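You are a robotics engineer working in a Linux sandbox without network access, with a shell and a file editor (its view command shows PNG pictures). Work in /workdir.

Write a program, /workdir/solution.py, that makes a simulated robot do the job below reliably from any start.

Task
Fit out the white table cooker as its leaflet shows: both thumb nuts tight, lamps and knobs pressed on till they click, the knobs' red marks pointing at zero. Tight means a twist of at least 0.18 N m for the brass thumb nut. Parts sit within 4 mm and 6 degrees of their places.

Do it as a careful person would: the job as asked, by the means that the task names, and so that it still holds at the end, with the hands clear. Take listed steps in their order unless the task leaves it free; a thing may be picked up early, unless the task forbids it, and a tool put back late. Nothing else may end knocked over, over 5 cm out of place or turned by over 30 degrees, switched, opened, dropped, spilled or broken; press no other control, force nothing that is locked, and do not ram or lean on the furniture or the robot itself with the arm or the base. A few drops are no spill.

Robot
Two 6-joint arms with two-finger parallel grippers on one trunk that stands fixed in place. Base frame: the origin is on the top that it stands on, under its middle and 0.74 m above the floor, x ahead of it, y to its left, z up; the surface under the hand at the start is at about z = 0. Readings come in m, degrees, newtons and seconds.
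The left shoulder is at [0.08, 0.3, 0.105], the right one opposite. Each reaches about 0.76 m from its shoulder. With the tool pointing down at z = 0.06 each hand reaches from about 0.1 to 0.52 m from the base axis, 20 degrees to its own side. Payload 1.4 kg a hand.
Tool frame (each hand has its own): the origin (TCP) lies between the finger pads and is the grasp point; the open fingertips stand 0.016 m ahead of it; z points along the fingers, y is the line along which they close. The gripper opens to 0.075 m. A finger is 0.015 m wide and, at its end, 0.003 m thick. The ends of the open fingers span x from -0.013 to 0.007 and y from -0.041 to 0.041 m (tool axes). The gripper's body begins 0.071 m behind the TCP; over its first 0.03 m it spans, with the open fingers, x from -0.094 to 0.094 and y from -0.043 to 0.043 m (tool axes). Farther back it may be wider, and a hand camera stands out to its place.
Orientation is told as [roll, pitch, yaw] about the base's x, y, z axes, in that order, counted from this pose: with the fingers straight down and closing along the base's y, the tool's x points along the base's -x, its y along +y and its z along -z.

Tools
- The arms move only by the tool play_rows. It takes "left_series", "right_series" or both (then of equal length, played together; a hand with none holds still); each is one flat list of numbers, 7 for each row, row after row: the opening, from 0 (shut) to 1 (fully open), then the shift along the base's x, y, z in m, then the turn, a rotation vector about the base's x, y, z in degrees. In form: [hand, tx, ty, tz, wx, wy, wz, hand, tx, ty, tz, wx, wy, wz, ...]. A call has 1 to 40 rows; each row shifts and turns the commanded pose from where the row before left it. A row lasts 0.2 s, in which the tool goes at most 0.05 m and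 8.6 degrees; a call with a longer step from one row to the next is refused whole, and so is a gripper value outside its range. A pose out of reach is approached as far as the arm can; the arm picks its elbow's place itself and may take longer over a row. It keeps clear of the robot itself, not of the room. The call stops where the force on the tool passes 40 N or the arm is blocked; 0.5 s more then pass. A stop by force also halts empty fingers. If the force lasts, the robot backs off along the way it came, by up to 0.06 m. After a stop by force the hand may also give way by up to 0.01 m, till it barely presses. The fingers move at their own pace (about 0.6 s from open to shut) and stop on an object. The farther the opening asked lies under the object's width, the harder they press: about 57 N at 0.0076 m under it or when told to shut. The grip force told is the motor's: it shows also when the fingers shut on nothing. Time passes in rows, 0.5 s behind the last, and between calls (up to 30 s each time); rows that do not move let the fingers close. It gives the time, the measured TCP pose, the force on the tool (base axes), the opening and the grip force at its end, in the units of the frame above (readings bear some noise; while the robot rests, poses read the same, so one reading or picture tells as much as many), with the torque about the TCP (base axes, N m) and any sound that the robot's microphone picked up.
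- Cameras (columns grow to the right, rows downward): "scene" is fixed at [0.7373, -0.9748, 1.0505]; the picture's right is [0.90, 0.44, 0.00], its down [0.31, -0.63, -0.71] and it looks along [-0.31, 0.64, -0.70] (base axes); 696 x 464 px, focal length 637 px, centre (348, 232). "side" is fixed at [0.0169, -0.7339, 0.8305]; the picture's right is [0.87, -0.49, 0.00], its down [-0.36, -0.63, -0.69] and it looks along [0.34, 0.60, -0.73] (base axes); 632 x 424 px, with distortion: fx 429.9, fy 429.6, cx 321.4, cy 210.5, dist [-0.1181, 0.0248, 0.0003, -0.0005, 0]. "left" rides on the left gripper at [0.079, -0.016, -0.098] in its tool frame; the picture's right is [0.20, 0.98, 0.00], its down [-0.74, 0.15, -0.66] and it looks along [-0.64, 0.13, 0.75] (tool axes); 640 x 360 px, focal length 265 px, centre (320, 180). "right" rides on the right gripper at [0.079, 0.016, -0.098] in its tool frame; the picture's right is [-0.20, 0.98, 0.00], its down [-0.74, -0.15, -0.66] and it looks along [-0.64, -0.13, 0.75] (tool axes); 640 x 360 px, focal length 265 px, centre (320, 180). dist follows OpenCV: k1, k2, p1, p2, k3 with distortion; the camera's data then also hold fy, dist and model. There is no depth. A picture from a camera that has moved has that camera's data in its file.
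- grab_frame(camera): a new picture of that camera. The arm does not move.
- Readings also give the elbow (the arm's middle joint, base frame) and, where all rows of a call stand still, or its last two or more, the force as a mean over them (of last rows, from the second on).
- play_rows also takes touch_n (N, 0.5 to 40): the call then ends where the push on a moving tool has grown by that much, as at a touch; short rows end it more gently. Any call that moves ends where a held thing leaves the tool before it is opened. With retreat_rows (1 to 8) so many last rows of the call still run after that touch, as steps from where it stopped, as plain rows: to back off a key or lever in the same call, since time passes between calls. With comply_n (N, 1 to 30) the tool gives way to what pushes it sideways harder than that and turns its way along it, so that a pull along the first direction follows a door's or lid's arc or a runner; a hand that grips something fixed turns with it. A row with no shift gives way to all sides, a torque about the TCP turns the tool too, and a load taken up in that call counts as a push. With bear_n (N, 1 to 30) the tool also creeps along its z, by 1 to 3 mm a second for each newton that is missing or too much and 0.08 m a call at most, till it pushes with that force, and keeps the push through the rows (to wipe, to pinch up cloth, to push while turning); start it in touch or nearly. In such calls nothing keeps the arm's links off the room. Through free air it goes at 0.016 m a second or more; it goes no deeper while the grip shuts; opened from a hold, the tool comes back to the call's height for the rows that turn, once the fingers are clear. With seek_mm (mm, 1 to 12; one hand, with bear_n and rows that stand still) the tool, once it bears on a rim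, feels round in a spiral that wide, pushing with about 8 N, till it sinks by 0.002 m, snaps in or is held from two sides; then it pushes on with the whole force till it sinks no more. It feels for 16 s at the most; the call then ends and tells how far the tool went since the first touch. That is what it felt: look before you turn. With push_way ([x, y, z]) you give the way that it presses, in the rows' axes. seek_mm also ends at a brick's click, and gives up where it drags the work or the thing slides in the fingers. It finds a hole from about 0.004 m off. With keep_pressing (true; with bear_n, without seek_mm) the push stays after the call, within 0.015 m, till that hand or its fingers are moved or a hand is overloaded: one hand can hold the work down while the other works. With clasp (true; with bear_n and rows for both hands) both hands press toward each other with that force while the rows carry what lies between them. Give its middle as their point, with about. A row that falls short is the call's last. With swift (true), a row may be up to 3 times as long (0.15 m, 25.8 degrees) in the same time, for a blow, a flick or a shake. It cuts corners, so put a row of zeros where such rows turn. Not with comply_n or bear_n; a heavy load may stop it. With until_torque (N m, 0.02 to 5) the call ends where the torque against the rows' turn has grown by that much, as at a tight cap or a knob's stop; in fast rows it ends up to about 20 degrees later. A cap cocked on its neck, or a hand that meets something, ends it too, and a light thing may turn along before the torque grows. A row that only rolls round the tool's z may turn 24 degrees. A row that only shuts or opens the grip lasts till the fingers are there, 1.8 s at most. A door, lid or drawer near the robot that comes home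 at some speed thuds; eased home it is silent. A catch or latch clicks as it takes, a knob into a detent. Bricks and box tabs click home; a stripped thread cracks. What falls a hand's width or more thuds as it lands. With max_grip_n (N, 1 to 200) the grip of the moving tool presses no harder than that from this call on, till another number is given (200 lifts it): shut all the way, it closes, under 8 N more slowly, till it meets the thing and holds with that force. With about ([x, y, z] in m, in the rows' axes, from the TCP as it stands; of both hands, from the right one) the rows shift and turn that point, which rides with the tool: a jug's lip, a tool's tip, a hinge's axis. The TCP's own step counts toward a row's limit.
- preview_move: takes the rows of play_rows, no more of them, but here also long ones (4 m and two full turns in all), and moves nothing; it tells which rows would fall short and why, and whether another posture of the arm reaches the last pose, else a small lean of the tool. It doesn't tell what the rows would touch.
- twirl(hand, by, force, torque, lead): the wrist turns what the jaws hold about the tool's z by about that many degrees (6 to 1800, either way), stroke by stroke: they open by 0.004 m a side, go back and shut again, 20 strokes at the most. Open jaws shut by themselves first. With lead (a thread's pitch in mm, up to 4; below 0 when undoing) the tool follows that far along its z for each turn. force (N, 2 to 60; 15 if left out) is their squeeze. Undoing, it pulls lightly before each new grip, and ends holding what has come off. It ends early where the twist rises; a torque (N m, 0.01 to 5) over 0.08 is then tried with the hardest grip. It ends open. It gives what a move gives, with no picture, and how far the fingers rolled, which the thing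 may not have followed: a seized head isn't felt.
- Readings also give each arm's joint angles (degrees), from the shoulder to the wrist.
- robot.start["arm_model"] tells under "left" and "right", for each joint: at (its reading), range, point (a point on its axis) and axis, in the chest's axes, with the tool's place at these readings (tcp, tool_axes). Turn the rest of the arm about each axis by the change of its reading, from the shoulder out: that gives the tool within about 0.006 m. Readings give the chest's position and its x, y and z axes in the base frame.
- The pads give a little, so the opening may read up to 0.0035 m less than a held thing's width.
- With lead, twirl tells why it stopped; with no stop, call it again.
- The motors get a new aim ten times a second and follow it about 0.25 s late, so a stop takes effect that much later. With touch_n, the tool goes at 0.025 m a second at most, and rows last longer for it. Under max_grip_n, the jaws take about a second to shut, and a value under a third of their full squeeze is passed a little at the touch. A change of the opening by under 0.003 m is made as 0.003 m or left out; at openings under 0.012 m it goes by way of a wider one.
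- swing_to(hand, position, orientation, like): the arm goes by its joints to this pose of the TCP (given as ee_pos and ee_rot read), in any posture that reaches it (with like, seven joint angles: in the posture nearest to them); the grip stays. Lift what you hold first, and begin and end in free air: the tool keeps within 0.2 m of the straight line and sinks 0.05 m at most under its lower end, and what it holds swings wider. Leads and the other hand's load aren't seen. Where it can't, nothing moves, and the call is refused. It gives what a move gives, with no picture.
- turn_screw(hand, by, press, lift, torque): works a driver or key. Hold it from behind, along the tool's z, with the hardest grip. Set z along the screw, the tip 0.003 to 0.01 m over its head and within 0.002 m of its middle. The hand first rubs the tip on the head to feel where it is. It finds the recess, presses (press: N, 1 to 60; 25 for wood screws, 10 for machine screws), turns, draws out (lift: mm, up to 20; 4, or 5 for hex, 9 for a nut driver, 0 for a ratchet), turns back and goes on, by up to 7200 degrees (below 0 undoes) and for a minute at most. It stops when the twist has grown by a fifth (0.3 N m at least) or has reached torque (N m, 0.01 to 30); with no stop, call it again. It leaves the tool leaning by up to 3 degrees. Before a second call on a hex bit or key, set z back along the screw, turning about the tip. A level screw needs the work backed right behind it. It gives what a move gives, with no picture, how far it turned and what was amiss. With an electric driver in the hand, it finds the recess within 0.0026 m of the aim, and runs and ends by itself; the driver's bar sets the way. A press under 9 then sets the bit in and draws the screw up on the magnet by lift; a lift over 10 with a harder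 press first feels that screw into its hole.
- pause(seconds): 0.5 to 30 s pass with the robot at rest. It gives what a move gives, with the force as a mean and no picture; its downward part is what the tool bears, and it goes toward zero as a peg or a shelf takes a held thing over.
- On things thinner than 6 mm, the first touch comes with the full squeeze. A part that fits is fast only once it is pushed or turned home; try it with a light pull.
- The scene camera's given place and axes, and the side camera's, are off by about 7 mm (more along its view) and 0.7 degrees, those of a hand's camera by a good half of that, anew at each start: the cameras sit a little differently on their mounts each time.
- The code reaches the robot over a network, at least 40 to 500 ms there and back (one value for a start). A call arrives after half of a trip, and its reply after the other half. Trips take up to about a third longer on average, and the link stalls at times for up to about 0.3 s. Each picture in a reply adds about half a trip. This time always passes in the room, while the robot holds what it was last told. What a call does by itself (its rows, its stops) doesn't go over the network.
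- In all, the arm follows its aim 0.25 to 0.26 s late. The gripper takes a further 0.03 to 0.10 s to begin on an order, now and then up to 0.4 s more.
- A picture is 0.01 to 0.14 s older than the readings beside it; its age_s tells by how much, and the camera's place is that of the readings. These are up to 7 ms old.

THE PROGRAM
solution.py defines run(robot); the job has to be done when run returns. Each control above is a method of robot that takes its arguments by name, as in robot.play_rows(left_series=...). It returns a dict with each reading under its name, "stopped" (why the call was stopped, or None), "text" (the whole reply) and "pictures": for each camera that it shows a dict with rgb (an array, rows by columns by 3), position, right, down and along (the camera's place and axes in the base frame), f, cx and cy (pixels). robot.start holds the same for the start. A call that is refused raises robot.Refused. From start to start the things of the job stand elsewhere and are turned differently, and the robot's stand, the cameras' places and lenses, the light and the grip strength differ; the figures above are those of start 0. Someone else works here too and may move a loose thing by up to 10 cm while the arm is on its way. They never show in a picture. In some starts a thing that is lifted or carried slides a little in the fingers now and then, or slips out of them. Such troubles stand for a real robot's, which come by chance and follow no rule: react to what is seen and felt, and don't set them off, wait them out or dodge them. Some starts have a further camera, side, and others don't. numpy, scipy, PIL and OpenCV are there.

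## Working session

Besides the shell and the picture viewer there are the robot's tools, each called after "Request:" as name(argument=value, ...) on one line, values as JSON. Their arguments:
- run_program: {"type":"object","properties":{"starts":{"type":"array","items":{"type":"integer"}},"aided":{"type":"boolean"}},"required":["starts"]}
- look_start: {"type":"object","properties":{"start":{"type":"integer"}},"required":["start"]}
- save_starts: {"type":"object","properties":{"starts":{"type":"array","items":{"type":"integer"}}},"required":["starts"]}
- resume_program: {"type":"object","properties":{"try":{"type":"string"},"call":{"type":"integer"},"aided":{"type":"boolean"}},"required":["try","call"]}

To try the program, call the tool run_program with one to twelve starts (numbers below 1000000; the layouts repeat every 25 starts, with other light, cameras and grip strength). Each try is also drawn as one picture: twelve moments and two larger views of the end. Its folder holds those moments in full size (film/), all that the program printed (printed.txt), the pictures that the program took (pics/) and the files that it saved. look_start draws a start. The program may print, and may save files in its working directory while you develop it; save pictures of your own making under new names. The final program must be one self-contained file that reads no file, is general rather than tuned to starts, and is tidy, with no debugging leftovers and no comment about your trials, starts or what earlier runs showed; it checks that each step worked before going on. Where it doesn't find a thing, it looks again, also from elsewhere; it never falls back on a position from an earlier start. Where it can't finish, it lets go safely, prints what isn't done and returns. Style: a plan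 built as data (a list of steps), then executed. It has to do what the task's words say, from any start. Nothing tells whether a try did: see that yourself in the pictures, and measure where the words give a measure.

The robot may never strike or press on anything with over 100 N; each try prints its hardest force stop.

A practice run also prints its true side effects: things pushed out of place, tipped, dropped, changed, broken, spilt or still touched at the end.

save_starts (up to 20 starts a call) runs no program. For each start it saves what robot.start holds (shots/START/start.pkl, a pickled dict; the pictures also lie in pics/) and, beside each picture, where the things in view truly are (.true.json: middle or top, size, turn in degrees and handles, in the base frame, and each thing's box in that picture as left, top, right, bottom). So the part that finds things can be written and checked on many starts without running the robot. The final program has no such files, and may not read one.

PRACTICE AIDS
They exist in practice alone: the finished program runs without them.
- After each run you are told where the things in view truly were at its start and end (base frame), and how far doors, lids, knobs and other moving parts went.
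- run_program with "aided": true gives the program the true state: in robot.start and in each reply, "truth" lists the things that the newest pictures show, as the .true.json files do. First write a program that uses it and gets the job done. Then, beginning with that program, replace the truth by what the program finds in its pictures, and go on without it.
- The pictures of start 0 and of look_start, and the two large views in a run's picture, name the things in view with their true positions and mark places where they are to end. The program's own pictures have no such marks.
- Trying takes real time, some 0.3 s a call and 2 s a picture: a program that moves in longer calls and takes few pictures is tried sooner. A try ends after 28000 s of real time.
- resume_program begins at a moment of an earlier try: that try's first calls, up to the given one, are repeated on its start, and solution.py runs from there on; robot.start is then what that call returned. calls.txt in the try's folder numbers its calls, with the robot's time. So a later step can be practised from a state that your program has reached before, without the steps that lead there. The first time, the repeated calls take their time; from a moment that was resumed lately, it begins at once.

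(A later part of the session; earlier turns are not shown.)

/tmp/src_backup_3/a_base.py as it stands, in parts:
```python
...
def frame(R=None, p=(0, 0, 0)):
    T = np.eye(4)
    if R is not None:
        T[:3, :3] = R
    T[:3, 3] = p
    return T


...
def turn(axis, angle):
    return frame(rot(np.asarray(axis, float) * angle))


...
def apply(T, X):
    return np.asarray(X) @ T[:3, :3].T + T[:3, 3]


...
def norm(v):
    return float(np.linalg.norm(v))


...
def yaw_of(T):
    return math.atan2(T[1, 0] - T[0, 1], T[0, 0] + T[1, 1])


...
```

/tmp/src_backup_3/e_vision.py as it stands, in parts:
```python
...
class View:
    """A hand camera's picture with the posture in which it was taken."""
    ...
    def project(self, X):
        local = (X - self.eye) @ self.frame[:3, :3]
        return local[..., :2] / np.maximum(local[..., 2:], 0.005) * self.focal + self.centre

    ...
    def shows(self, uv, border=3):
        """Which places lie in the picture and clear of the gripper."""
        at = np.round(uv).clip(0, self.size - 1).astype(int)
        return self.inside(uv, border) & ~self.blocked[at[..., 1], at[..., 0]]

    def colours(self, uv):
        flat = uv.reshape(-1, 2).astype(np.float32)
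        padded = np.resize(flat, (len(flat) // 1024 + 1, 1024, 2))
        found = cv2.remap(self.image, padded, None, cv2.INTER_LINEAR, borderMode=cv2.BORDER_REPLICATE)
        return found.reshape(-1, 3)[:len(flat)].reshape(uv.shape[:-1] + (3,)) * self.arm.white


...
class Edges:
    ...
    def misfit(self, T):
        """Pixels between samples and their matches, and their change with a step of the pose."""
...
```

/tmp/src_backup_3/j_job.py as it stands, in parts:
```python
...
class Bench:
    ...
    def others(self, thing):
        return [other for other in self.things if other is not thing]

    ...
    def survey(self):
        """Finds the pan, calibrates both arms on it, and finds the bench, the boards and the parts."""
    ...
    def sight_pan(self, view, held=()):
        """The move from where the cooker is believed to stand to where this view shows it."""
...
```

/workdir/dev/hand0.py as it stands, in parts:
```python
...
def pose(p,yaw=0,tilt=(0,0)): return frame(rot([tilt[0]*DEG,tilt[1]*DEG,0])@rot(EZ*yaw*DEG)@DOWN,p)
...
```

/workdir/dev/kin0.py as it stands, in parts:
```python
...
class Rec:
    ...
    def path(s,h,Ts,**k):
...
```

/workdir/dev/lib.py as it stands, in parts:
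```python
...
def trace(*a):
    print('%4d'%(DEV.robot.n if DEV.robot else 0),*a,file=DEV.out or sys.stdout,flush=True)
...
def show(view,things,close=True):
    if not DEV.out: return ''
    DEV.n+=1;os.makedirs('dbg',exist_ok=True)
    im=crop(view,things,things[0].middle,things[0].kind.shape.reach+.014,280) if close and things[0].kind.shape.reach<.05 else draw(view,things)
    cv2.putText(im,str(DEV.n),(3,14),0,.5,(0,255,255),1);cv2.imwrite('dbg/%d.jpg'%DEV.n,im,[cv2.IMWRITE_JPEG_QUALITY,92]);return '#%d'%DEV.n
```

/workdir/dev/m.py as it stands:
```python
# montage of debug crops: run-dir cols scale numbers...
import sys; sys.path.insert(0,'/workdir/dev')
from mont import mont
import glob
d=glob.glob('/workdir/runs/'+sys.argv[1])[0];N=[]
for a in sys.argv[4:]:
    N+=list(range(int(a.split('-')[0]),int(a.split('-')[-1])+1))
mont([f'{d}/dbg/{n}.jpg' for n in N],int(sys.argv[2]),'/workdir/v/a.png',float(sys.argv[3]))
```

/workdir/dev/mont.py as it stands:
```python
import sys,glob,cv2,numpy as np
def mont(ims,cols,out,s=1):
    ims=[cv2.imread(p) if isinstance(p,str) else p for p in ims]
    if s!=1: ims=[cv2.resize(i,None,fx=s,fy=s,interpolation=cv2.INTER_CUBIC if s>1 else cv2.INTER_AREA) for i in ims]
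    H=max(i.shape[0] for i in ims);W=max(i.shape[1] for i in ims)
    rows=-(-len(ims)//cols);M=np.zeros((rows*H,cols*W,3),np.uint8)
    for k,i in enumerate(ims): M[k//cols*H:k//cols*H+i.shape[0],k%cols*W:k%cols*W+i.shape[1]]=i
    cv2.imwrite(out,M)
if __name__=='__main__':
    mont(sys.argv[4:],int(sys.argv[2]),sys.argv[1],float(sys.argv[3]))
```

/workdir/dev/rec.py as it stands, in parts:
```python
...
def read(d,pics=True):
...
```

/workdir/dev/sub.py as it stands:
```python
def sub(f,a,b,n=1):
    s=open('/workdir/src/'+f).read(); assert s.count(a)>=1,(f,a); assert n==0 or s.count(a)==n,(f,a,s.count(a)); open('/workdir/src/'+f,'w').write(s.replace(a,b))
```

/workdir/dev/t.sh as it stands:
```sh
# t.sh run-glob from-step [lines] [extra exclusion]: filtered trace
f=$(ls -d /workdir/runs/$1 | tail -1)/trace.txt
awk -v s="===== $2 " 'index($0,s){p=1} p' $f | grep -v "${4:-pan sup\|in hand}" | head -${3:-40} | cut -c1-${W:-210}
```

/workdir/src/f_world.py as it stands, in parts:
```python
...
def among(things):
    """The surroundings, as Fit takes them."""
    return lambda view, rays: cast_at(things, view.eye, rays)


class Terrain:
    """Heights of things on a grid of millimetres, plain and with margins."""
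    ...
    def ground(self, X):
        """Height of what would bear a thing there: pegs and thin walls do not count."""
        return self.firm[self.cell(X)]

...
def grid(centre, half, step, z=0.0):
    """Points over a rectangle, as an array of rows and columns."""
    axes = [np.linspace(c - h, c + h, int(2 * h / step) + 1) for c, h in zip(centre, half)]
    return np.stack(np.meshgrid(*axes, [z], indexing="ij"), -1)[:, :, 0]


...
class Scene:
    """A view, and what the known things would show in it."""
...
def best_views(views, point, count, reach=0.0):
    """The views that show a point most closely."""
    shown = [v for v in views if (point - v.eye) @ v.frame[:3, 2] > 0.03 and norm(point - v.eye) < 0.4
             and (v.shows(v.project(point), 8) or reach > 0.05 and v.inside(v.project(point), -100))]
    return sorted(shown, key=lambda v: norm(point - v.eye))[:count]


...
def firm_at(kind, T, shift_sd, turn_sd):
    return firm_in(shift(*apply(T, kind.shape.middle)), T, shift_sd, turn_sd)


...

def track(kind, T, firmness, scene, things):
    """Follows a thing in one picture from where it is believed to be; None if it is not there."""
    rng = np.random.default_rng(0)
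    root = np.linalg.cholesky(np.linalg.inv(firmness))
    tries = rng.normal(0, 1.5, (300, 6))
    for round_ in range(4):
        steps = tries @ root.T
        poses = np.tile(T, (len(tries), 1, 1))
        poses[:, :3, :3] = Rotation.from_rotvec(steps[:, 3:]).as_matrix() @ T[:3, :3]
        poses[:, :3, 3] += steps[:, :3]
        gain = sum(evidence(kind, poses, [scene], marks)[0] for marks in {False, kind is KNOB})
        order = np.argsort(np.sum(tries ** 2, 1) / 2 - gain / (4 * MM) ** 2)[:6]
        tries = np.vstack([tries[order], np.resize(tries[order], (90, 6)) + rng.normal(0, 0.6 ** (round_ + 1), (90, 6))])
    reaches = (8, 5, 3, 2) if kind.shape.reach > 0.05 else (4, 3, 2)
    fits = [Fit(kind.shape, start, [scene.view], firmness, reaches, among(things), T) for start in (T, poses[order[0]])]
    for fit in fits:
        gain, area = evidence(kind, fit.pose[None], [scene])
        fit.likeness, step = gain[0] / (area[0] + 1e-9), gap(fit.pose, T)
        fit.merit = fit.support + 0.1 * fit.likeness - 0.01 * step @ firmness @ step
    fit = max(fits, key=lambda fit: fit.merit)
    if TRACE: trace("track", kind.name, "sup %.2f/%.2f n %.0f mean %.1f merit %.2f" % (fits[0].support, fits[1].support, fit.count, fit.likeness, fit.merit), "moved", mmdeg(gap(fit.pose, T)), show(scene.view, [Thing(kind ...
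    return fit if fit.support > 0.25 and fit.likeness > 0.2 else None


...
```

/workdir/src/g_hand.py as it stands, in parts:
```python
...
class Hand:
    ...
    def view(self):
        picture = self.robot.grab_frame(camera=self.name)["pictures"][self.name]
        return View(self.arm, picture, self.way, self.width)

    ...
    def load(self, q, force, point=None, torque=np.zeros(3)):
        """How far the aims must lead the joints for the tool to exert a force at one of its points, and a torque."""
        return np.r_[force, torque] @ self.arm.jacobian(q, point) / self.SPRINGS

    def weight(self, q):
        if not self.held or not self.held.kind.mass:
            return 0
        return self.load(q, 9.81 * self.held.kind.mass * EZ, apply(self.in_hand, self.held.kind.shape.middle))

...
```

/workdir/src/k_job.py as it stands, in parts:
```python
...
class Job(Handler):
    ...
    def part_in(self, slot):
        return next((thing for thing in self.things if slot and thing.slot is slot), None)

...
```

```bash
cd /workdir; export OMP_NUM_THREADS=1; cat > dev/r1.py <<'E'
# residuals of model edges in the survey views, by edge class
from lib import *
import collections
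names=sys.argv[1].split(',');acc=collections.defaultdict(list)
for d in sorted(glob.glob('/workdir/runs/01[57]_start*')):
    try:
        fixed,views,_=pickle.load(open(d+'/survey.pkl','rb'));job,_=pickle.load(open(sorted(glob.glob(d+'/ck_[0-9]*.pkl'))[0],'rb'))
    except Exception as e: print(d,e);continue
    terrain=Terrain([t for t in job.things if t.kind not in PARTS])
    for th in job.things:
        if not any(n in th.kind.name for n in names) or th.pose[2,2]<.999: continue
        k=th.kind;near=best_views(views,th.middle,6,k.shape.reach);oth=job.others(th)
        fit=Fit(k.shape,th.pose,near,firm_at(k,th.pose,[3*MM,3*MM,3*MM],[.1*DEG,.1*DEG,8*DEG]),(3,2,2),among(oth))
        if fit.support<.5: continue
        acc[k.name,'zbase %d'%round(terrain.ground(th.middle)/MM)].append((fit.pose[2,3]/MM,1,0))
        for e in fit.edges:
            m=e.misfit(fit.pose)[0];X=apply(fit.pose,e.points);dist=(X-e.view.eye)@e.view.frame[:3,2];mm=-m*dist/e.view.focal/MM
            for i in np.flatnonzero((e.weight>.5*e.trust)&(abs(m)<2)):
                p=e.points[i]/MM;vert=abs(e.tangents[i,2])>.7
                key=('side r%d'%round(np.hypot(*p[:2])) if k.is_round else 'side') if vert else 'z%.0f'%p[2]+(' r%d'%round(np.hypot(*p[:2])) if k.is_round else '')
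                acc[k.name,key+' '+list(PAINTS)[e.inner[i]]+'/'+list(PAINTS)[e.outer[i]]].append((mm[i],e.weight[i],-m[i]))
for key,v in sorted(acc.items()):
    v=np.array(v)
    if len(v)>60 or 'zbase' in key[1]: print('%-16s %-28s n %4d  mm %.2f  px %.2f  sd %.2f'%(*key,len(v),np.median(v[:,0]),np.median(v[:,2]),v[:,0].std()))
E
python3 dev/r1.py knob,nut,spring,capacitor,terminal,regulator,lamp
```

```text
capacitor        side yellow/board            n  841  mm -0.14  px -0.17  sd 0.69
capacitor        side yellow/table            n  119  mm -0.30  px -0.32  sd 0.70
capacitor        side yellow/yellow           n  549  mm -0.32  px -0.36  sd 0.80
capacitor        z0 yellow/board              n  685  mm -0.00  px -0.00  sd 0.64
capacitor        z22 yellow/board             n  735  mm 0.04  px 0.05  sd 0.70
capacitor        z22 yellow/table             n  330  mm 0.15  px 0.16  sd 0.65
capacitor        z22 yellow/yellow            n 1060  mm 0.13  px 0.15  sd 0.88
capacitor        zbase 0                      n    1  mm -0.40  px 0.00  sd 0.00
capacitor        zbase 8                      n    8  mm 7.89  px 0.00  sd 0.64
energy regulator side blue/case               n  201  mm 0.02  px 0.02  sd 0.97
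energy regulator side blue/plate              n   67  mm -0.59  px -0.59  sd 0.67
energy regulator side brass/brass             n  120  mm 0.11  px 0.11  sd 0.83
energy regulator side brass/plate             n  541  mm -0.04  px -0.05  sd 0.62
energy regulator side case/board              n  848  mm -0.27  px -0.26  sd 0.64
energy regulator side case/table              n  436  mm -0.21  px -0.22  sd 0.66
energy regulator side mirror/blue             n  221  mm -0.21  px -0.22  sd 0.60
energy regulator side mirror/board            n  222  mm -0.31  px -0.32  sd 0.72
energy regulator side mirror/case             n   99  mm 0.25  px 0.31  sd 0.82
energy regulator side mirror/plate            n  439  mm -0.47  px -0.56  sd 0.69
energy regulator side mirror/room             n   72  mm -0.11  px -0.10  sd 0.95
energy regulator side mirror/table            n  341  mm -0.27  px -0.29  sd 0.81
energy regulator z0 case/board                n 2496  mm -0.05  px -0.05  sd 0.56
energy regulator z0 case/table                n  142  mm 0.05  px 0.05  sd 0.79
energy regulator z14 blue/case                n  184  mm 1.02  px 0.93  sd 0.73
energy regulator z14 case/blue                n  306  mm -0.32  px -0.37  sd 0.63
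energy regulator z17 case/mirror              n  853  mm -0.42  px -0.38  sd 0.61
energy regulator z17 mirror/case              n 4809  mm 0.05  px 0.07  sd 0.64
energy regulator z22 blue/mirror              n  214  mm -0.26  px -0.32  sd 0.36
energy regulator z22 blue/plate               n  433  mm -0.04  px -0.04  sd 0.50
energy regulator z22 plate/mirror             n  558  mm 0.35  px 0.36  sd 0.53
energy regulator z23 blue/board               n  520  mm 0.24  px 0.27  sd 0.36
energy regulator z23 blue/case                n   66  mm 0.67  px 0.61  sd 0.42
energy regulator z23 blue/mirror              n  411  mm -0.25  px -0.26  sd 0.57
energy regulator z23 blue/plate               n 2733  mm 0.05  px 0.06  sd 0.56
energy regulator z23 blue/room                n  132  mm 0.37  px 0.30  sd 0.80
energy regulator z23 blue/table               n 1373  mm 0.07  px 0.07  sd 0.55
energy regulator z23 brass/plate              n  529  mm 0.04  px 0.04  sd 0.57
energy regulator z23 mirror/blue              n  445  mm -0.33  px -0.30  sd 0.54
energy regulator z23 mirror/plate             n  820  mm -0.64  px -0.59  sd 0.71
energy regulator z23 plate/blue               n  513  mm -0.19  px -0.15  sd 0.64
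energy regulator z23 plate/board              n  828  mm 0.07  px 0.10  sd 0.51
energy regulator z23 plate/case               n  194  mm 0.18  px 0.23  sd 0.72
energy regulator z23 plate/mirror             n 2279  mm 0.24  px 0.30  sd 0.47
energy regulator z23 plate/room               n  232  mm 0.07  px 0.06  sd 0.95
energy regulator z23 plate/table              n 1489  mm 0.27  px 0.29  sd 0.52
energy regulator z26 brass/brass              n  521  mm -0.08  px -0.08  sd 0.66
energy regulator z26 brass/plate              n  553  mm -0.12  px -0.15  sd 0.58
energy regulator z46 mirror/shine             n   64  mm -1.52  px -1.55  sd 0.50
energy regulator z46 shine/mirror             n   87  mm -0.24  px -0.37  sd 1.03
energy regulator z46 shine/plate              n   65  mm -0.24  px -0.38  sd 0.64
energy regulator z46 shine/room               n   93  mm -1.33  px -1.32  sd 0.93
energy regulator z46 shine/table              n   85  mm -0.95  px -1.27  sd 0.75
energy regulator z5 blue/case                 n  496  mm 0.25  px 0.25  sd 0.68
energy regulator zbase 8                      n   17  mm 8.67  px 0.00  sd 1.00
knob             side r16 white/board         n  150  mm 0.14  px 0.15  sd 0.62
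knob             side r16 white/white         n   85  mm -0.06  px -0.06  sd 0.63
knob             side r17 red/white           n  494  mm 0.11  px 0.12  sd 0.58
knob             side r2 red/white            n   61  mm -0.54  px -0.58  sd 0.66
knob             z0 r17 white/board           n 2238  mm 0.04  px 0.04  sd 0.63
knob             z0 r17 white/table           n  156  mm 0.32  px 0.33  sd 0.44
knob             z16 r10 red/white            n   66  mm -0.21  px -0.25  sd 0.55
knob             z16 r11 red/white            n   66  mm -0.23  px -0.25  sd 0.56
knob             z16 r13 red/white            n   66  mm -0.19  px -0.24  sd 0.56
knob             z16 r14 red/white            n   68  mm -0.17  px -0.21  sd 0.56
knob             z16 r15 red/white            n  178  mm -0.05  px -0.07  sd 0.55
knob             z16 r3 red/white             n   65  mm -0.30  px -0.37  sd 0.62
knob             z16 r4 red/white             n   67  mm -0.27  px -0.29  sd 0.60
knob             z16 r5 red/white             n   68  mm -0.28  px -0.29  sd 0.61
knob             z16 r7 red/white             n   68  mm -0.28  px -0.30  sd 0.60
knob             z16 r8 red/white             n   69  mm -0.31  px -0.29  sd 0.62
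knob             z17 r10 red/white            n  231  mm 0.14  px 0.16  sd 0.67
knob             z17 r11 red/white            n  227  mm 0.13  px 0.16  sd 0.67
knob             z17 r13 red/white            n  227  mm 0.12  px 0.15  sd 0.68
knob             z17 r14 red/white            n  225  mm 0.12  px 0.13  sd 0.66
knob             z17 r15 red/white            n  210  mm 0.12  px 0.13  sd 0.62
knob             z17 r16 red/white            n   90  mm -0.57  px -0.58  sd 0.83
knob             z17 r16 white/board          n 3722  mm -0.03  px -0.03  sd 0.61
knob             z17 r16 white/table          n 1118  mm 0.02  px 0.02  sd 0.62
knob             z17 r16 white/white          n 3344  mm 0.23  px 0.26  sd 0.66
knob             z17 r2 red/white             n  232  mm -0.13  px -0.16  sd 0.71
knob             z17 r3 red/white             n  220  mm 0.20  px 0.21  sd 0.68
knob             z17 r4 red/white             n  235  mm 0.17  px 0.19  sd 0.67
knob             z17 r5 red/white             n  234  mm 0.14  px 0.17  sd 0.66
knob             z17 r7 red/white             n  233  mm 0.15  px 0.17  sd 0.67
knob             z17 r8 red/white             n  230  mm 0.14  px 0.16  sd 0.67
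knob             zbase 8                      n   24  mm 7.49  px 0.00  sd 0.99
orange lamp      side r5 black/board          n   94  mm -0.18  px -0.20  sd 0.43
orange lamp      side r7 amber/board          n   69  mm -0.36  px -0.39  sd 0.47
orange lamp      side r7 orange/board         n   64  mm -0.14  px -0.15  sd 0.61
orange lamp      z17 r8 mirror/black          n  262  mm 0.38  px 0.47  sd 0.58
orange lamp      z17 r8 mirror/board          n  195  mm -0.33  px -0.42  sd 0.73
orange lamp      z17 r8 mirror/table          n   93  mm 0.05  px 0.06  sd 0.79
orange lamp      z19 r7 amber/mirror          n  609  mm 0.17  px 0.19  sd 0.60
orange lamp      z19 r8 amber/board           n  110  mm -0.32  px -0.35  sd 0.65
orange lamp      z19 r8 amber/mirror          n  468  mm -0.01  px -0.01  sd 0.55
orange lamp      z19 r8 mirror/amber          n   90  mm 0.37  px 0.38  sd 0.67
orange lamp      z27 r7 amber/orange          n   96  mm 0.50  px 0.50  sd 0.51
orange lamp      z27 r7 orange/amber          n  437  mm -0.60  px -0.74  sd 0.55
orange lamp      z27 r7 orange/board          n  571  mm -0.09  px -0.12  sd 0.71
orange lamp      z27 r7 orange/table          n  212  mm -0.18  px -0.21  sd 0.51
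orange lamp      z4 r5 black/board            n  200  mm 0.19  px 0.21  sd 0.50
orange lamp      z4 r5 black/table            n  114  mm -0.10  px -0.12  sd 0.55
orange lamp      zbase 0                      n    4  mm -0.80  px 0.00  sd 0.82
orange lamp      zbase 11                     n    1  mm 11.23  px 0.00  sd 0.00
orange lamp      zbase 7                      n    1  mm 5.80  px 0.00  sd 0.00
orange lamp      zbase 8                      n    4  mm 8.12  px 0.00  sd 0.04
red lamp         side r5 black/board          n  212  mm -0.13  px -0.11  sd 0.60
red lamp         side r7 red/board            n  111  mm -0.03  px -0.04  sd 0.47
red lamp         side r7 ruby/board           n  119  mm -0.11  px -0.13  sd 0.44
red lamp         side r8 mirror/board         n   88  mm -0.32  px -0.40  sd 0.67
red lamp         z0 r3 black/board            n   98  mm -0.51  px -0.50  sd 0.46
red lamp         z17 r8 mirror/black          n  353  mm 0.59  px 0.69  sd 0.44
red lamp         z17 r8 mirror/board          n  402  mm -0.66  px -0.78  sd 0.69
red lamp         z19 r7 ruby/mirror           n  858  mm 0.07  px 0.08  sd 0.54
red lamp         z19 r8 mirror/ruby           n  124  mm 0.32  px 0.31  sd 0.40
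red lamp         z19 r8 ruby/board            n  201  mm -0.50  px -0.56  sd 0.56
red lamp         z19 r8 ruby/mirror           n  647  mm -0.10  px -0.12  sd 0.52
red lamp         z27 r7 red/board             n 1035  mm -0.08  px -0.10  sd 0.48
red lamp         z27 r7 red/edge              n   99  mm -0.48  px -0.48  sd 0.53
red lamp         z27 r7 red/ruby              n  550  mm -0.73  px -0.93  sd 0.49
red lamp         z27 r7 ruby/red              n  134  mm 0.33  px 0.31  sd 0.50
red lamp         z4 r5 black/board            n  536  mm 0.13  px 0.14  sd 0.52
red lamp         zbase 11                     n    1  mm 10.57  px 0.00  sd 0.00
red lamp         zbase 7                      n    7  mm 6.84  px 0.00  sd 0.43
red lamp         zbase 8                      n    4  mm 7.94  px 0.00  sd 0.13
support spring   side r7 spring/board         n  859  mm -0.18  px -0.20  sd 0.60
support spring   side r7 spring/table         n  301  mm -0.10  px -0.10  sd 0.66
support spring   z0 r7 spring/board           n 1765  mm -0.58  px -0.62  sd 0.63
support spring   z0 r7 spring/table           n  227  mm -0.54  px -0.60  sd 0.50
support spring   z20 r7 spring/board          n 2718  mm -0.10  px -0.12  sd 0.52
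support spring   z20 r7 spring/edge           n  116  mm 0.14  px 0.16  sd 0.51
support spring   z20 r7 spring/room           n  115  mm -0.33  px -0.28  sd 0.91
support spring   z20 r7 spring/table          n 1022  mm -0.10  px -0.12  sd 0.61
support spring   zbase 0                      n    8  mm 0.11  px 0.00  sd 1.06
support spring   zbase 7                      n   23  mm 7.33  px 0.00  sd 0.95
support spring   zbase 8                      n   14  mm 8.57  px 0.00  sd 0.37
terminal block   side black/white             n  656  mm -0.08  px -0.08  sd 0.62
terminal block   side brass/white             n  286  mm -0.19  px -0.22  sd 0.69
terminal block   side white/black             n  146  mm -0.18  px -0.19  sd 0.57
terminal block   side white/board             n  452  mm -0.40  px -0.46  sd 0.74
terminal block   side white/table             n  238  mm -0.26  px -0.25  sd 0.75
terminal block   side white/white             n  461  mm -0.15  px -0.18  sd 0.85
terminal block   z0 white/board               n 1352  mm -0.05  px -0.06  sd 0.60
terminal block   z10 black/white              n   81  mm -0.09  px -0.09  sd 0.63
terminal block   z10 white/black              n  188  mm -0.03  px -0.04  sd 0.59
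terminal block   z18 brass/white              n  587  mm -0.47  px -0.50  sd 0.62
terminal block   z19 brass/white              n 1238  mm 0.23  px 0.27  sd 0.59
terminal block   z19 white/board              n  199  mm -0.08  px -0.08  sd 0.33
terminal block   z19 white/brass              n  181  mm 0.23  px 0.22  sd 0.43
terminal block   z19 white/room               n   76  mm -0.09  px -0.08  sd 0.48
terminal block   z19 white/table              n 1691  mm -0.09  px -0.09  sd 0.54
terminal block   z19 white/white              n 1825  mm -0.01  px -0.01  sd 0.55
terminal block   z5 black/white               n  281  mm 0.11  px 0.11  sd 0.52
terminal block   z7 black/white               n   65  mm -0.61  px -0.59  sd 0.45
terminal block   zbase 8                      n   10  mm 8.60  px 0.00  sd 0.41
thumb nut        side r13 brass/board         n  272  mm 0.16  px 0.19  sd 0.57
thumb nut        side r3 bore/brass           n  213  mm -0.07  px -0.08  sd 0.73
thumb nut        z14 r13 brass/board          n 4150  mm -0.09  px -0.12  sd 0.59
thumb nut        z14 r13 brass/brass          n 2797  mm 0.17  px 0.20  sd 0.57
thumb nut        z14 r13 brass/table          n  108  mm -0.09  px -0.11  sd 0.62
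thumb nut        z14 r3 bore/brass            n 1105  mm 0.11  px 0.13  sd 0.58
thumb nut        z14 r3 brass/bore            n   62  mm 0.08  px 0.08  sd 0.59
thumb nut        z5 r13 brass/board           n 2399  mm -0.28  px -0.33  sd 0.56
thumb nut        zbase 8                      n   24  mm 7.34  px 0.00  sd 0.49
```

```bash
cd /workdir; W=200 sh dev/t.sh 017_start82 22 100 "pan sup"
```

```text
 213 ===== 22 fit right knob try 1 t 468 real 707
 213 plan knob ['-9.00 right', '1.14 left'] tilt 30
 216 track knob sup 0.85/0.82 n 149 mean 4.9 merit 1.34 moved [1.1 1.0 0.1 | 0.1 -0.0 1.9] #30
 216 marks knob own 222/52 best 222/52
 217 grip off [-0.7 -0.5 -1.1 | -0.1 -0.3 0.2]
 218 width 32.6 of 34.0 force 27 [0.6 0.0 0.3 | -0.1 0.1 0.0]
 220 track knob sup 0.85/0.73 n 90 mean 3.2 merit 1.16 moved [-0.9 0.2 0.6 | 0.3 0.9 0.4] #31
 220 in hand 1 [0.5 -0.0 -1.0 | -0.2 1.0 -0.3]
 220 goal quality 1.29
 222 track knob sup 0.84/0.84 n 63 mean -0.1 merit 0.83 moved [-0.7 0.0 0.6 | 0.2 1.3 -0.1] #32
 222 track knob sup 0.86/0.83 n 63 mean 0.0 merit 0.86 moved [-1.8 0.1 1.1 | 0.1 1.6 -0.1] #33
 222 track knob sup 0.86/0.54 n 63 mean 0.1 merit 0.86 moved [-2.1 0.1 1.2 | 0.1 1.7 -0.1] #34
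 224 dab 0 hover [-2.  -1.7  4.3] aim [0. 0.] landed [-0.6 -0.5 -0.8] [ 0.4 -0.6 -0.1] [-0.8, 1.4, -0.6]
 225 track knob sup 0.86/0.36 n 88 mean -0.2 merit 0.83 moved [-1.1 0.2 0.6 | 0.2 1.1 0.3] #35
 225 track knob sup 0.89/0.25 n 87 mean -0.1 merit 0.87 moved [-2.1 0.3 1.1 | -0.0 1.6 0.3] #36
 225 track knob sup 0.88/0.40 n 87 mean -0.1 merit 0.87 moved [-2.3 0.3 1.2 | -0.1 1.6 0.3] #37
 225 seen [-0.2 -0.1 9.3 | 0.5 -0.6 -0.1] high 9.5 early 0 
 227 dab 1 hover [-0.3  0.4 -0.8] aim [0.5  0.25] landed [ 1.1  0.2 -1.4] [ 0.5 -0.8 -0. ] [0.0, 0.0, 2.7]
 229 dab 2 hover [1.1 0.3 2.9] aim [-0.5  0.5] landed [-1.  -0.2 -0.8] [ 0.4 -0.5 -0.1] [-0.9, -0.1, -0.5]
 231 dab 3 hover [-1.6 -0.9 -0.3] aim [0. 1.] landed [-0.1  1.6  0.2] [ 1.1 -1.1  0.1] [-1.1, 0.4, 0.2]
 233 dab 4 hover [0.2 2.4 2.2] aim [ 0.25 -1.  ] landed [ 0.4 -1.4 -0. ] [ 0.3 -1.1  0.2] [0.3, 0.6, -1.1]
 235 dab 5 hover [ 0.3 -1.   0.9] aim [0.  0.5] landed [ 0.2 -0.2  0.2] [ 0.7 -1.1  0. ] [-0.1, 0.7, -0.3]
 237 dab 6 hover [ 0.5 -0.3  1.5] aim [-1.    0.75] landed [-1.   0.5  1.5] [ 0.8 -1.1  0.2] [-1.1, -0.2, 0.9]
 238 track knob sup 0.82/0.82 n 86 mean 0.1 merit 0.82 moved [-1.0 0.1 0.5 | 0.1 1.0 0.2] #38
 238 track knob sup 0.86/0.30 n 85 mean -0.1 merit 0.84 moved [-2.3 0.2 1.2 | -0.0 1.5 0.2] #39
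 238 track knob sup 0.86/0.41 n 85 mean -0.1 merit 0.84 moved [-2.5 0.3 1.3 | -0.1 1.4 0.2] #40
 238 seen [0.4 1.7 12.1 | 0.8 -1.1 0.4] high 12.5 early 0 
 240 dab 7 hover [-0.3  2.4  2.6] aim [-0.25 -0.25] landed [ 0.4 -0.2 -0.9] [ 0.5 -1.1  0. ] [-1.2, 1.1, 0.0]
 242 dab 8 hover [ 1.5 -0.1  2.2] aim [-0.75 -0.25] landed [-0.1 -0.7  0.9] [ 0.1 -1.  -0. ] [0.2, -0.2, -0.2]
 244 dab 9 hover [-0.7 -0.5  1.5] aim [-1.    0.25] landed [-1.9  1.7 -0.4] [ 0.8 -0.4  0.1] [-1.9, 1.3, 1.3]
 246 dab 10 hover [-1.6  2.  -0.2] aim [-1.    0.25] landed [-1.4  0.3 -0.4] [ 0.5 -0.6  0.1] [1.6, -0.3, 0.6]
 248 dab 11 hover [-1.9  0.5  1.9] aim [-0.75 -0.75] landed [-1.   0.2 -1.3] [ 0.3 -0.8  0.1] [-1.3, 1.7, 0.1]
 250 dab 12 hover [-1.1  0.4  1.4] aim [ 0.  -1.5] landed [-0.1 -1.3 -0.3] [ 0.1 -1.2  0.2] [-1.6, 0.9, 1.4]
 251 track knob sup 0.82/0.78 n 88 mean -0.0 merit 0.81 moved [-1.0 0.1 0.5 | 0.2 1.0 0.1] #41
 251 track knob sup 0.84/0.26 n 88 mean -0.0 merit 0.83 moved [-2.2 0.3 1.1 | 0.2 1.4 0.3] #42
 251 track knob sup 0.84/0.36 n 88 mean -0.0 merit 0.84 moved [-2.3 0.4 1.2 | 0.2 1.4 0.3] #43
 251 seen [-0.1 -1.6 10.6 | 0.1 -1.2 0.2] high 10.9 early 0 
 253 dab 13 hover [ 0.7 -2.2  3.7] aim [-0.5  1. ] landed [-0.1  0.5 -1.9] [ 0.9 -1.1  0.3] [0.2, 1.0, -0.7]
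 255 dab 14 hover [ 0.4 -1.   5.3] aim [-1.5  -1.25] landed [-1.6 -1.9  0.2] [ 0.5 -0.7  0.1] [0.9, -0.8, 2.6]
 257 dab 15 hover [-1.1 -2.4  4.8] aim [ 1.25 -1.25] landed [ 1.5 -2.  -0.2] [ 0.9 -1.5  0.1] [-1.7, 1.6, 2.1]
 259 dab 16 hover [-1.4  1.3  7. ] aim [-0.5  1.5] landed [-0.8  0.5 -0.3] [ 0.  -0.6 -0.1] [-1.2, 1.6, 2.2]
 261 dab 17 hover [-1.3 -0.4 -0.1] aim [ 1.  -0.5] landed [ 1.  -0.1 -0.6] [ 0.2 -1.3  0.2] [-0.5, 0.6, -0.1]
 263 dab 18 hover [1.2 0.4 0.8] aim [-0.5  2. ] landed [ 0.6  2.1 -1.4] [ 0.6 -1.1  0.2] [-0.3, 1.4, 0.5]
 264 track knob sup 0.84/0.34 n 89 mean -0.2 merit 0.81 moved [-1.1 0.2 0.6 | 0.3 1.2 0.3] #44
 264 track knob sup 0.88/0.31 n 88 mean -0.1 merit 0.86 moved [-2.1 0.3 1.1 | 0.3 1.4 0.3] #45
 264 track knob sup 0.88/0.35 n 88 mean -0.1 merit 0.86 moved [-2.3 0.4 1.3 | 0.3 1.4 0.3] #46
 264 seen [-0.2 1.7 8.9 | 0.6 -1.0 0.1] high 9.2 early 0 
 266 dab 19 hover [-0.6  1.6  1.1] aim [ 1.5  -0.75] landed [ 1.3 -1.4 -0.5] [-0.1 -1.5  0. ] [-2.3, 2.3, 1.9]
 268 dab 20 hover [ 1.8 -0.9  2. ] aim [1.75 0.25] landed [ 0.5  1.2 -2.2] [ 0.6 -1.4  0.2] [-2.0, 2.3, -1.1]
 270 dab 21 hover [1.3 1.3 5.5] aim [2. 0.] landed [ 1.9 -0.8  0. ] [ 0.2 -2.  -0.1] [-1.1, 0.2, 3.0]
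 272 dab 22 hover [-1.8  1.9  4.1] aim [-1.25  1.75] landed [-1.3  1.4 -0.6] [ 0.1 -0.3  0. ] [-2.4, 2.0, 0.8]
 274 dab 23 hover [-1.2  0.3  3.5] aim [2. 1.] landed [ 2.3  1.6 -1. ] [ 0.4 -1.4 -0.1] [-2.0, 2.5, -0.4]
 276 dab 24 hover [2.9 1.9 6.4] aim [ 0.25 -0.75] landed [ 0.7 -0.9 -0.3] [-0.8 -0.9 -0. ] [-1.6, 1.6, -0.3]
 277 track knob sup 0.82/0.82 n 87 mean -0.0 merit 0.81 moved [-1.0 0.1 0.5 | 0.2 1.2 0.2] #47
 277 track knob sup 0.85/0.25 n 87 mean 0.0 merit 0.84 moved [-2.2 0.4 1.1 | 0.2 1.5 0.4] #48
 277 track knob sup 0.85/0.37 n 87 mean -0.0 merit 0.84 moved [-2.4 0.4 1.3 | 0.2 1.6 0.4] #49
 277 seen [0.5 -1.6 10.3 | -0.8 -0.9 -0.1] high 10.7 early 0 
 279 dab 25 hover [0.8 1.6 3.8] aim [0. 2.] landed [-1.6  2.1  0.6] [ 0.1  0.1 -0.1] [-2.4, 2.7, -1.3]
 281 dab 26 hover [-2.6  2.7  8.3] aim [0.75 1.75] landed [0.5 3.  1.6] [ 0.1 -1.   0.1] [0.5, 0.3, -0.7]
 283 dab 27 hover [0.8 2.2 4.6] aim [1. 1.] landed [1.7 2.1 0.4] [-0.2 -1.4 -0.1] [0.0, -0.6, 0.8]
 285 dab 28 hover [2.  2.1 2.3] aim [0.75 0.5 ] landed [ 1.2  1.2 -0.9] [-0.6 -1.1  0.1] [-0.6, 0.8, -0.4]
 287 dab 29 hover [1.2 0.9 4.2] aim [0.75 0.  ] landed [ 0.5 -0.3  1.3] [-1.2 -1.3 -0.1] [-0.1, -0.2, 0.3]
 289 dab 30 hover [ 0.  -0.3  3.5] aim [-0.5  1.5] landed [0.2 1.3 0.4] [-0.9 -1.4  0. ] [-0.5, 1.2, -1.0]
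 290 track knob sup 0.84/0.84 n 88 mean 0.0 merit 0.84 moved [-1.0 0.1 0.5 | 0.2 1.1 0.2] #50
 290 track knob sup 0.88/0.24 n 86 mean -0.1 merit 0.86 moved [-2.3 0.3 1.1 | 0.1 1.6 0.2] #51
 290 track knob sup 0.87/0.32 n 86 mean -0.1 merit 0.86 moved [-2.5 0.3 1.2 | 0.0 1.7 0.2] #52
 290 seen [1.1 2.4 10.8 | -0.9 -1.4 0.2] high 11.3 early 0 
 292 dab 31 hover [0.4 3.6 4.4] aim [-0.75 -0.75] landed [-0.9  0.1  0.4] [-2.1 -1.1 -0.1] [-0.2, 1.0, -0.1]
 292 stopover 1.0 [ 0.322 -0.134  0.008]
 297 track knob sup 0.77/0.78 n 143 mean 4.7 merit 1.24 moved [-0.0 2.8 -0.1 | 0.1 0.1 -0.4] #53
 297 marks knob own 239/53 best 239/53
 304 inspect knob (np.float64(0.78), '[0.5 0.1 0.1 | -0.1 -0.1 -1.6]', array([0., 0., 1.])) ['#54', '#55', '#56']
 310 rescan [ 0.421 -0.097] missing ['thumb nut'] ['#57', '#58', '#59']
 310 TROUBLE the part does not go into its place 
 310 ===== 22 fit right knob try 2 t 666 real 1031
 310 plan knob ['1.34 right', '1.14 left'] tilt 0
 312 track knob sup 0.70/0.70 n 118 mean 4.1 merit 1.10 moved [0.3 0.6 -0.1 | 0.1 0.0 4.3] #60
 312 marks knob own 211/41 best 211/41
 313 grip off [0.2 -0.7 0.5 | 0.3 0.1 0.0]
 314 width 32.6 of 34.0 force 26 [0.2 -0.6 1.0 | 0.2 0.1 0.0]
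 316 track knob sup 0.86/0.86 n 74 mean 3.8 merit 1.22 moved [0.2 -0.9 -0.6 | -0.7 -0.0 2.2] #61
 316 in hand 1 [-0.9 -0.3 0.6 | 0.4 -0.6 -2.2]
 316 goal quality 1.5
 318 track knob sup 0.84/0.82 n 74 mean 1.0 merit 0.93 moved [-0.1 -0.5 -0.2 | -0.0 -0.0 1.8] #62
 318 in hand 1 [-0.5 -0.2 0.2 | 0.0 0.0 -1.8]
 320 dab 0 hover [0.  0.9 6.9] aim [0. 0.] landed [ 0.6  0.5 -0.4] [-0.2 -0.2 -0. ] [-1.1, -0.8, 3.9]
 321 track knob sup 0.92/0.90 n 74 mean 0.6 merit 0.97 moved [-0.0 -0.5 -0.3 | -0.1 -0.1 2.1] #63
 321 in hand 1 [-0.5 -0.2 0.3 | -0.1 -0.1 -2.1]
 321 seen [1.2 -0.7 10.8 | -0.4 -0.4 0.2] high 10.9 early 0 
 323 dab 1 hover [ 2.2 -0.6  7. ] aim [-0.25  0.  ] landed [-0.2 -0.4  0.3] [-0.2  0.2  0. ] [-1.5, -0.9, 3.5]
 325 dab 2 hover [ 0.7 -0.4  8. ] aim [0.   0.75] landed [-0.9  1.2  0.2] [0.3 0.4 0. ] [-1.8, -0.7, 3.6]
 327 dab 3 hover [-1.   2.   5.5] aim [0.5 0.5] landed [ 0.6 -0.5  0.2] [-0.2 -0.1  0. ] [-1.3, -0.8, 2.5]
 329 dab 4 hover [ 1.1 -1.1  5.8] aim [0.5  0.75] landed [-0.3  0.4 -7.2] [ 0.1  0.8 -0.1] [-0.1, 0.0, 0.6]
 331 track knob sup 0.92/0.91 n 74 mean 1.0 merit 1.01 moved [-0.0 -0.6 -0.3 | -0.2 -0.1 2.4] #64
 331 in hand 1 [-0.6 -0.2 0.3 | -0.1 -0.2 -2.4]
 331 seen [-0.0 0.8 -0.0 | 0.3 -0.2 0.4] high 0.1 early 0 IN
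 334 track knob sup 0.84/0.84 n 122 mean 2.7 merit 1.09 moved [-0.3 1.0 0.2 | 0.1 -0.0 -1.5] #65
 334 CHECK right knob [-0.3 1.0 0.2 | 0.1 -0.0 -1.5]
 334 marks knob own 191/41 best 191/41
 334 ===== 23 press right knob try 1 t 711 real 1108
```

```bash
cd /workdir; export OMP_NUM_THREADS=1; python3 dev/m.py 017_start82 4 1.3 30 31 35 37 60 61 62 64
```

```text
(no output)
```

View /workdir/v/a.png

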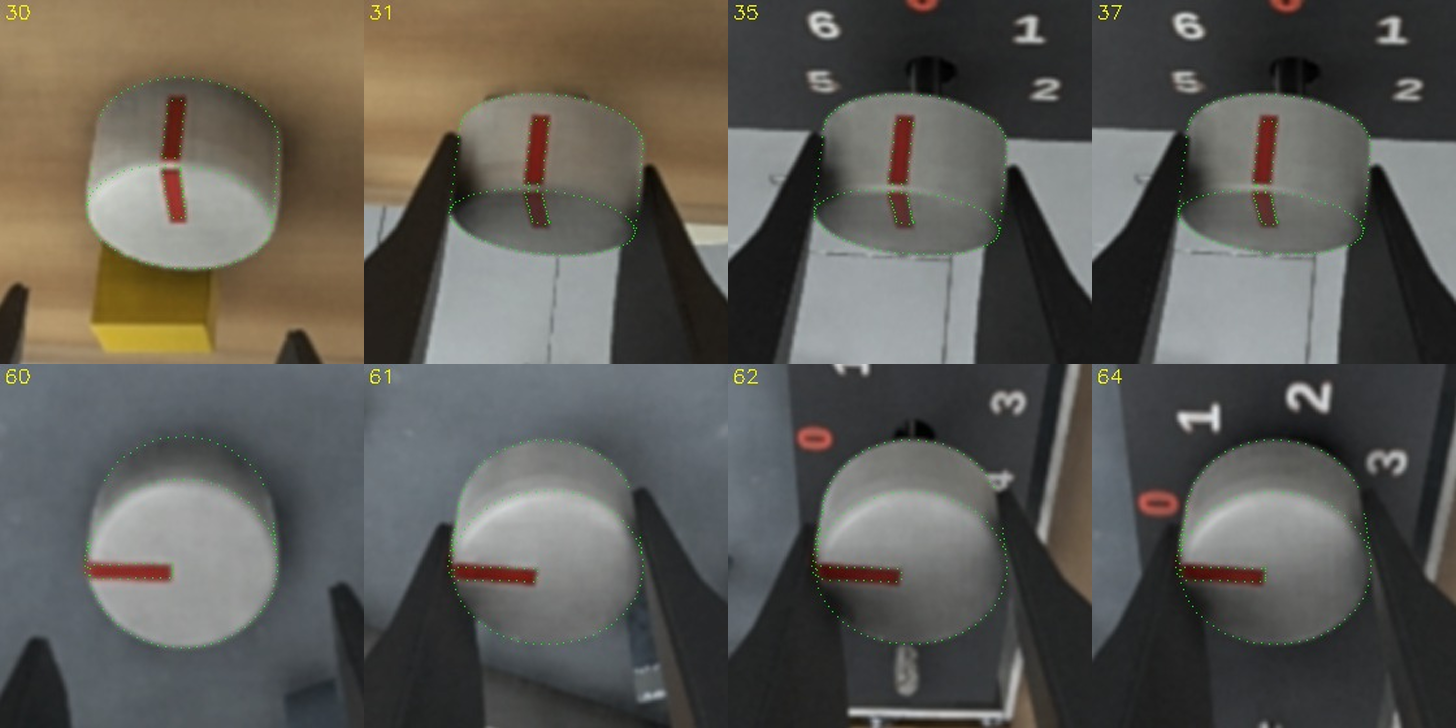

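```bash
cd /workdir; export OMP_NUM_THREADS=1; cp -r src /tmp/src_backup_4; python3 - <<'E'
import sys; sys.path.insert(0,'dev')
from sub import sub
sub('f_world.py','''def track(kind, T,''','''def mark_angle(view, T):
    """By how much the red mark on a knob's top is turned from where frame T has it; None if it does not show."""
    angle = 0.0
    for _ in range(3):
        spots = grid((-9 * MM, 0), (5 * MM, 4.5 * MM), 0.3 * MM, KNOB.height)
        uv = view.project(apply(T @ turn(EZ, angle), spots))
        redness = view.colours(uv) @ [1, -0.5, -0.5]
        redness = (redness - np.median(redness) - 0.3 * np.ptp(redness, axis=1, keepdims=True)).clip(0)
        clear = view.shows(uv).all(1) & (redness.max(1) > 12)
        if clear.mean() < 0.7:
            return None
        middles = np.sum(redness * spots[..., 1], 1)[clear] / redness.sum(1)[clear]
        angle += math.atan(np.polyfit(spots[clear, 0, 0], middles, 1)[0])
    return angle


def track(kind, T,''')
E
cat > dev/r2.py <<'E'
# knob mark direction in recorded views
from lib import *
import rec
for d in sys.argv[1:]:
    d='/workdir/runs/'+d;job,_=pickle.load(open(d+'/ck_end.pkl','rb'));L=[e for e in rec.read(d,False) if 'refused' not in e[2]]
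    n0=int([l for l in open(d+'/trace.txt') if '===== 23' in l][0].split()[0])
    for n,(name,k,r) in enumerate(L):
        if n<n0 or name!='grab_frame': continue
        h=[h for h in job.hands if h.name==k['camera']][0];p=dict(r['pictures'][h.name]);p['rgb']=cv2.imdecode(p['rgb'],1)
        v=View(h.arm,p,np.zeros(6),r[h.name+'_grip_width']);seen=job.sight_pan(v)
        for slot in KNOB_SLOTS:
            th=job.part_in(slot)
            if not th or norm(th.middle-v.eye)>.2: continue
            T=seen@th.pose;oth=job.others(th);fit=track(KNOB,T,firm_at(KNOB,T,[.8*MM,.8*MM,2*MM],[.3*DEG,.3*DEG,12*DEG]),Scene(v,oth),oth)
            if not fit: continue
            a=mark_angle(v,fit.pose);y=yaw_of(inv(seen@job.pan.pose)@fit.pose)
            print(d[-7:],n,slot.name,'fit %.1f'%(y/DEG),'mark',a is not None and '%.1f'%((y+a)/DEG),'eye',((v.eye-th.middle)/MM).round(),'pan yaw %.1f'%(yaw_of(job.pan.pose)/DEG))
E
python3 dev/r2.py 017_start76 017_start82 017_start87; grep -h "turned\|MARK" runs/017_start{76,82,87}/trace.txt
```

```text
 208 MARK OFF -12.1
 213 turned [-0.2 0.5 1.9 | -0.0 -0.2 11.5] -0.04
 221 MARK OFF -3.4
 226 turned [0.9 -0.7 0.4 | -0.1 -0.1 2.9] -0.07
 234 MARK OFF -2.1
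 239 turned [0.9 -1.0 0.0 | -0.1 -0.1 1.8] -0.08
 247 MARK OFF -2.0
 281 MARK OFF -5.5
 286 turned [0.7 -1.6 0.4 | 0.8 0.6 5.2] -0.08
 295 MARK OFF -0.5
 349 MARK OFF -2.1
 354 turned [0.3 1.4 -0.1 | 0.1 -0.1 1.7] -0.03
 362 MARK OFF -1.0
 393 MARK OFF 7.2
 398 turned [0.2 0.8 0.6 | -0.0 -0.3 -6.6] 0.04
 406 MARK OFF 1.3
 201 MARK OFF -2.9
 206 turned [-0.1 0.1 -0.2 | 0.1 0.1 2.6] -0.04
 214 MARK OFF -0.8Traceback (most recent call last):
  File "/workdir/dev/r2.py", line 10, in <module>
    v=View(h.arm,p,np.zeros(6),r[h.name+'_grip_width']);seen=job.sight_pan(v)
                               ~^^^^^^^^^^^^^^^^^^^^^^
KeyError: 'left_grip_width'
```

```bash
cd /workdir; export OMP_NUM_THREADS=1; python3 - <<'E'
s=open('dev/r2.py').read()
s=s.replace("        if n<n0 or","        last={**last,**r} if n else r\n        if n<n0 or").replace("r[h.name+'_grip_width']","last[h.name+'_grip_width']")
open('dev/r2.py','w').write(s)
E
python3 dev/r2.py 017_start76 017_start82 017_start87
```

```text
start76 191 right knob fit -2.0 mark -7.4 eye [-42. 110.  83.] pan yaw -0.6
start76 194 right knob fit -9.4 mark False eye [ 33. -33. 159.] pan yaw -0.6
start76 202 right knob fit -10.7 mark False eye [ 33. -35. 165.] pan yaw -0.6
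start76 204 right knob fit -12.1 mark -8.7 eye [ 24. -71.  99.] pan yaw -0.6
start76 206 right knob fit -12.1 mark -8.7 eye [ 24. -69.  99.] pan yaw -0.6
start76 208 right knob fit -8.9 mark -8.9 eye [-66.  34.  83.] pan yaw -0.6
start76 210 right knob fit -10.8 mark -8.2 eye [-99. -39. 105.] pan yaw -0.6
start76 217 right knob fit -3.5 mark 0.3 eye [ 24. -70.  98.] pan yaw -0.6
start76 219 right knob fit -3.4 mark 0.2 eye [ 23. -67.  99.] pan yaw -0.6
start76 221 right knob fit 1.1 mark -0.0 eye [-69.  36.  86.] pan yaw -0.6
start76 223 right knob fit -1.0 mark 0.3 eye [-101.  -40.  105.] pan yaw -0.6
start76 230 right knob fit -2.3 mark 1.6 eye [ 24. -67.  98.] pan yaw -0.6
start76 232 right knob fit -2.2 mark 1.6 eye [ 23. -67.  99.] pan yaw -0.6
start76 234 right knob fit 2.1 mark 1.3 eye [-69.  35.  85.] pan yaw -0.6
start76 236 right knob fit 0.2 mark 1.7 eye [-100.  -39.  105.] pan yaw -0.6
start76 243 right knob fit 2.2 mark 1.5 eye [-67.  36.  83.] pan yaw -0.6
start76 245 right knob fit -2.0 mark 1.8 eye [ 26. -69.  99.] pan yaw -0.6
start76 247 right knob fit -2.0 mark 1.8 eye [ 23. -67. 100.] pan yaw -0.6
start76 259 left knob fit 7.8 mark -4.3 eye [-53.  72. 105.] pan yaw -0.6
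start76 263 left knob fit 0.4 mark -5.3 eye [-53.  71.  94.] pan yaw -0.6
start76 266 left knob fit -2.8 mark -6.1 eye [-54.  73. 119.] pan yaw -0.6
start76 268 left knob fit -8.4 mark False eye [ 21. -73. 135.] pan yaw -0.6
start76 275 left knob fit -8.0 mark -5.6 eye [ 23. -75. 149.] pan yaw -0.6
start76 277 left knob fit -7.6 mark -5.8 eye [  1. -42. 119.] pan yaw -0.6
start76 279 left knob fit -5.5 mark -6.0 eye [-81.   8.  86.] pan yaw -0.6
start76 281 left knob fit 5.3 mark -5.6 eye [ 2. 76. 68.] pan yaw -0.6
start76 283 left knob fit -5.3 mark -5.6 eye [-77.  14. 129.] pan yaw -0.6
start76 291 left knob fit -2.7 mark -1.0 eye [  1. -42. 117.] pan yaw -0.6
start76 293 left knob fit -0.6 mark -1.1 eye [-81.   9.  85.] pan yaw -0.6
start76 295 left knob fit 6.4 mark -0.9 eye [ 0. 77. 70.] pan yaw -0.6
start82 334 right knob fit -2.0 mark -4.8 eye [ -4.  74. 134.] pan yaw 0.6
start82 336 right knob fit -2.1 mark False eye [  6.  75. 135.] pan yaw 0.6
start82 343 right knob fit -2.4 mark -4.8 eye [  7.  74. 147.] pan yaw 0.6
start82 345 right knob fit -2.3 mark -4.9 eye [-14.  47. 111.] pan yaw 0.6
start82 347 right knob fit -2.0 mark -4.9 eye [-14.  45. 107.] pan yaw 0.6
start82 349 right knob fit -9.5 mark -5.1 eye [  5. -84.  94.] pan yaw 0.6
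start82 351 right knob fit -5.4 mark -4.8 eye [-73. -18. 132.] pan yaw 0.6
start82 358 right knob fit -1.3 mark -3.6 eye [-14.  47. 110.] pan yaw 0.6
start82 360 right knob fit -1.2 mark -3.8 eye [-13.  46. 107.] pan yaw 0.6
start82 362 right knob fit -8.5 mark -3.8 eye [  4. -83.  95.] pan yaw 0.6
start82 375 left knob fit 0.1 mark 5.2 eye [-38. -67. 107.] pan yaw 0.6
start82 378 left knob fit 2.1 mark 4.9 eye [-39. -66. 141.] pan yaw 0.6
start82 380 left knob fit 1.1 mark 4.9 eye [ 11. -77. 139.] pan yaw 0.6
start82 387 left knob fit 1.7 mark 4.7 eye [ 10. -77. 146.] pan yaw 0.6
start82 389 left knob fit 2.1 mark 4.6 eye [ -0. -41. 123.] pan yaw 0.6
start82 391 left knob fit 7.0 mark 4.6 eye [-35.  44. 105.] pan yaw 0.6
start82 393 left knob fit 12.8 mark 4.3 eye [-1. 78. 71.] pan yaw 0.6
start82 395 left knob fit 5.7 mark 4.5 eye [-75.  25. 133.] pan yaw 0.6
start82 402 left knob fit 6.0 mark -1.1 eye [-2. 79. 71.] pan yaw 0.6
start82 404 left knob fit 1.2 mark -1.2 eye [-35.  44. 109.] pan yaw 0.6
start82 406 left knob fit -3.3 mark -1.2 eye [ -1. -40. 118.] pan yaw 0.6
start87 184 right knob fit 1.6 mark -0.2 eye [-96.  76.  80.] pan yaw -0.1
start87 187 right knob fit -2.3 mark False eye [ 45. -65. 143.] pan yaw -0.1
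start87 195 right knob fit -1.9 mark False eye [ 46. -66. 148.] pan yaw -0.1
start87 197 right knob fit -3.6 mark 0.4 eye [ 22. -68. 101.] pan yaw -0.1
start87 199 right knob fit -3.7 mark 0.5 eye [ 22. -70. 100.] pan yaw -0.1
start87 201 right knob fit 1.3 mark 0.1 eye [-64.  34.  87.] pan yaw -0.1
start87 203 right knob fit 0.2 mark 0.4 eye [-77. -17. 134.] pan yaw -0.1
start87 210 right knob fit -1.6 mark 2.9 eye [ 23. -66. 102.] pan yaw -0.1
start87 212 right knob fit -0.8 mark 2.8 eye [ 22. -68. 101.] pan yaw -0.1
start87 214 right knob fit 3.6 mark 2.7 eye [-66.  35.  85.] pan yaw -0.1
```

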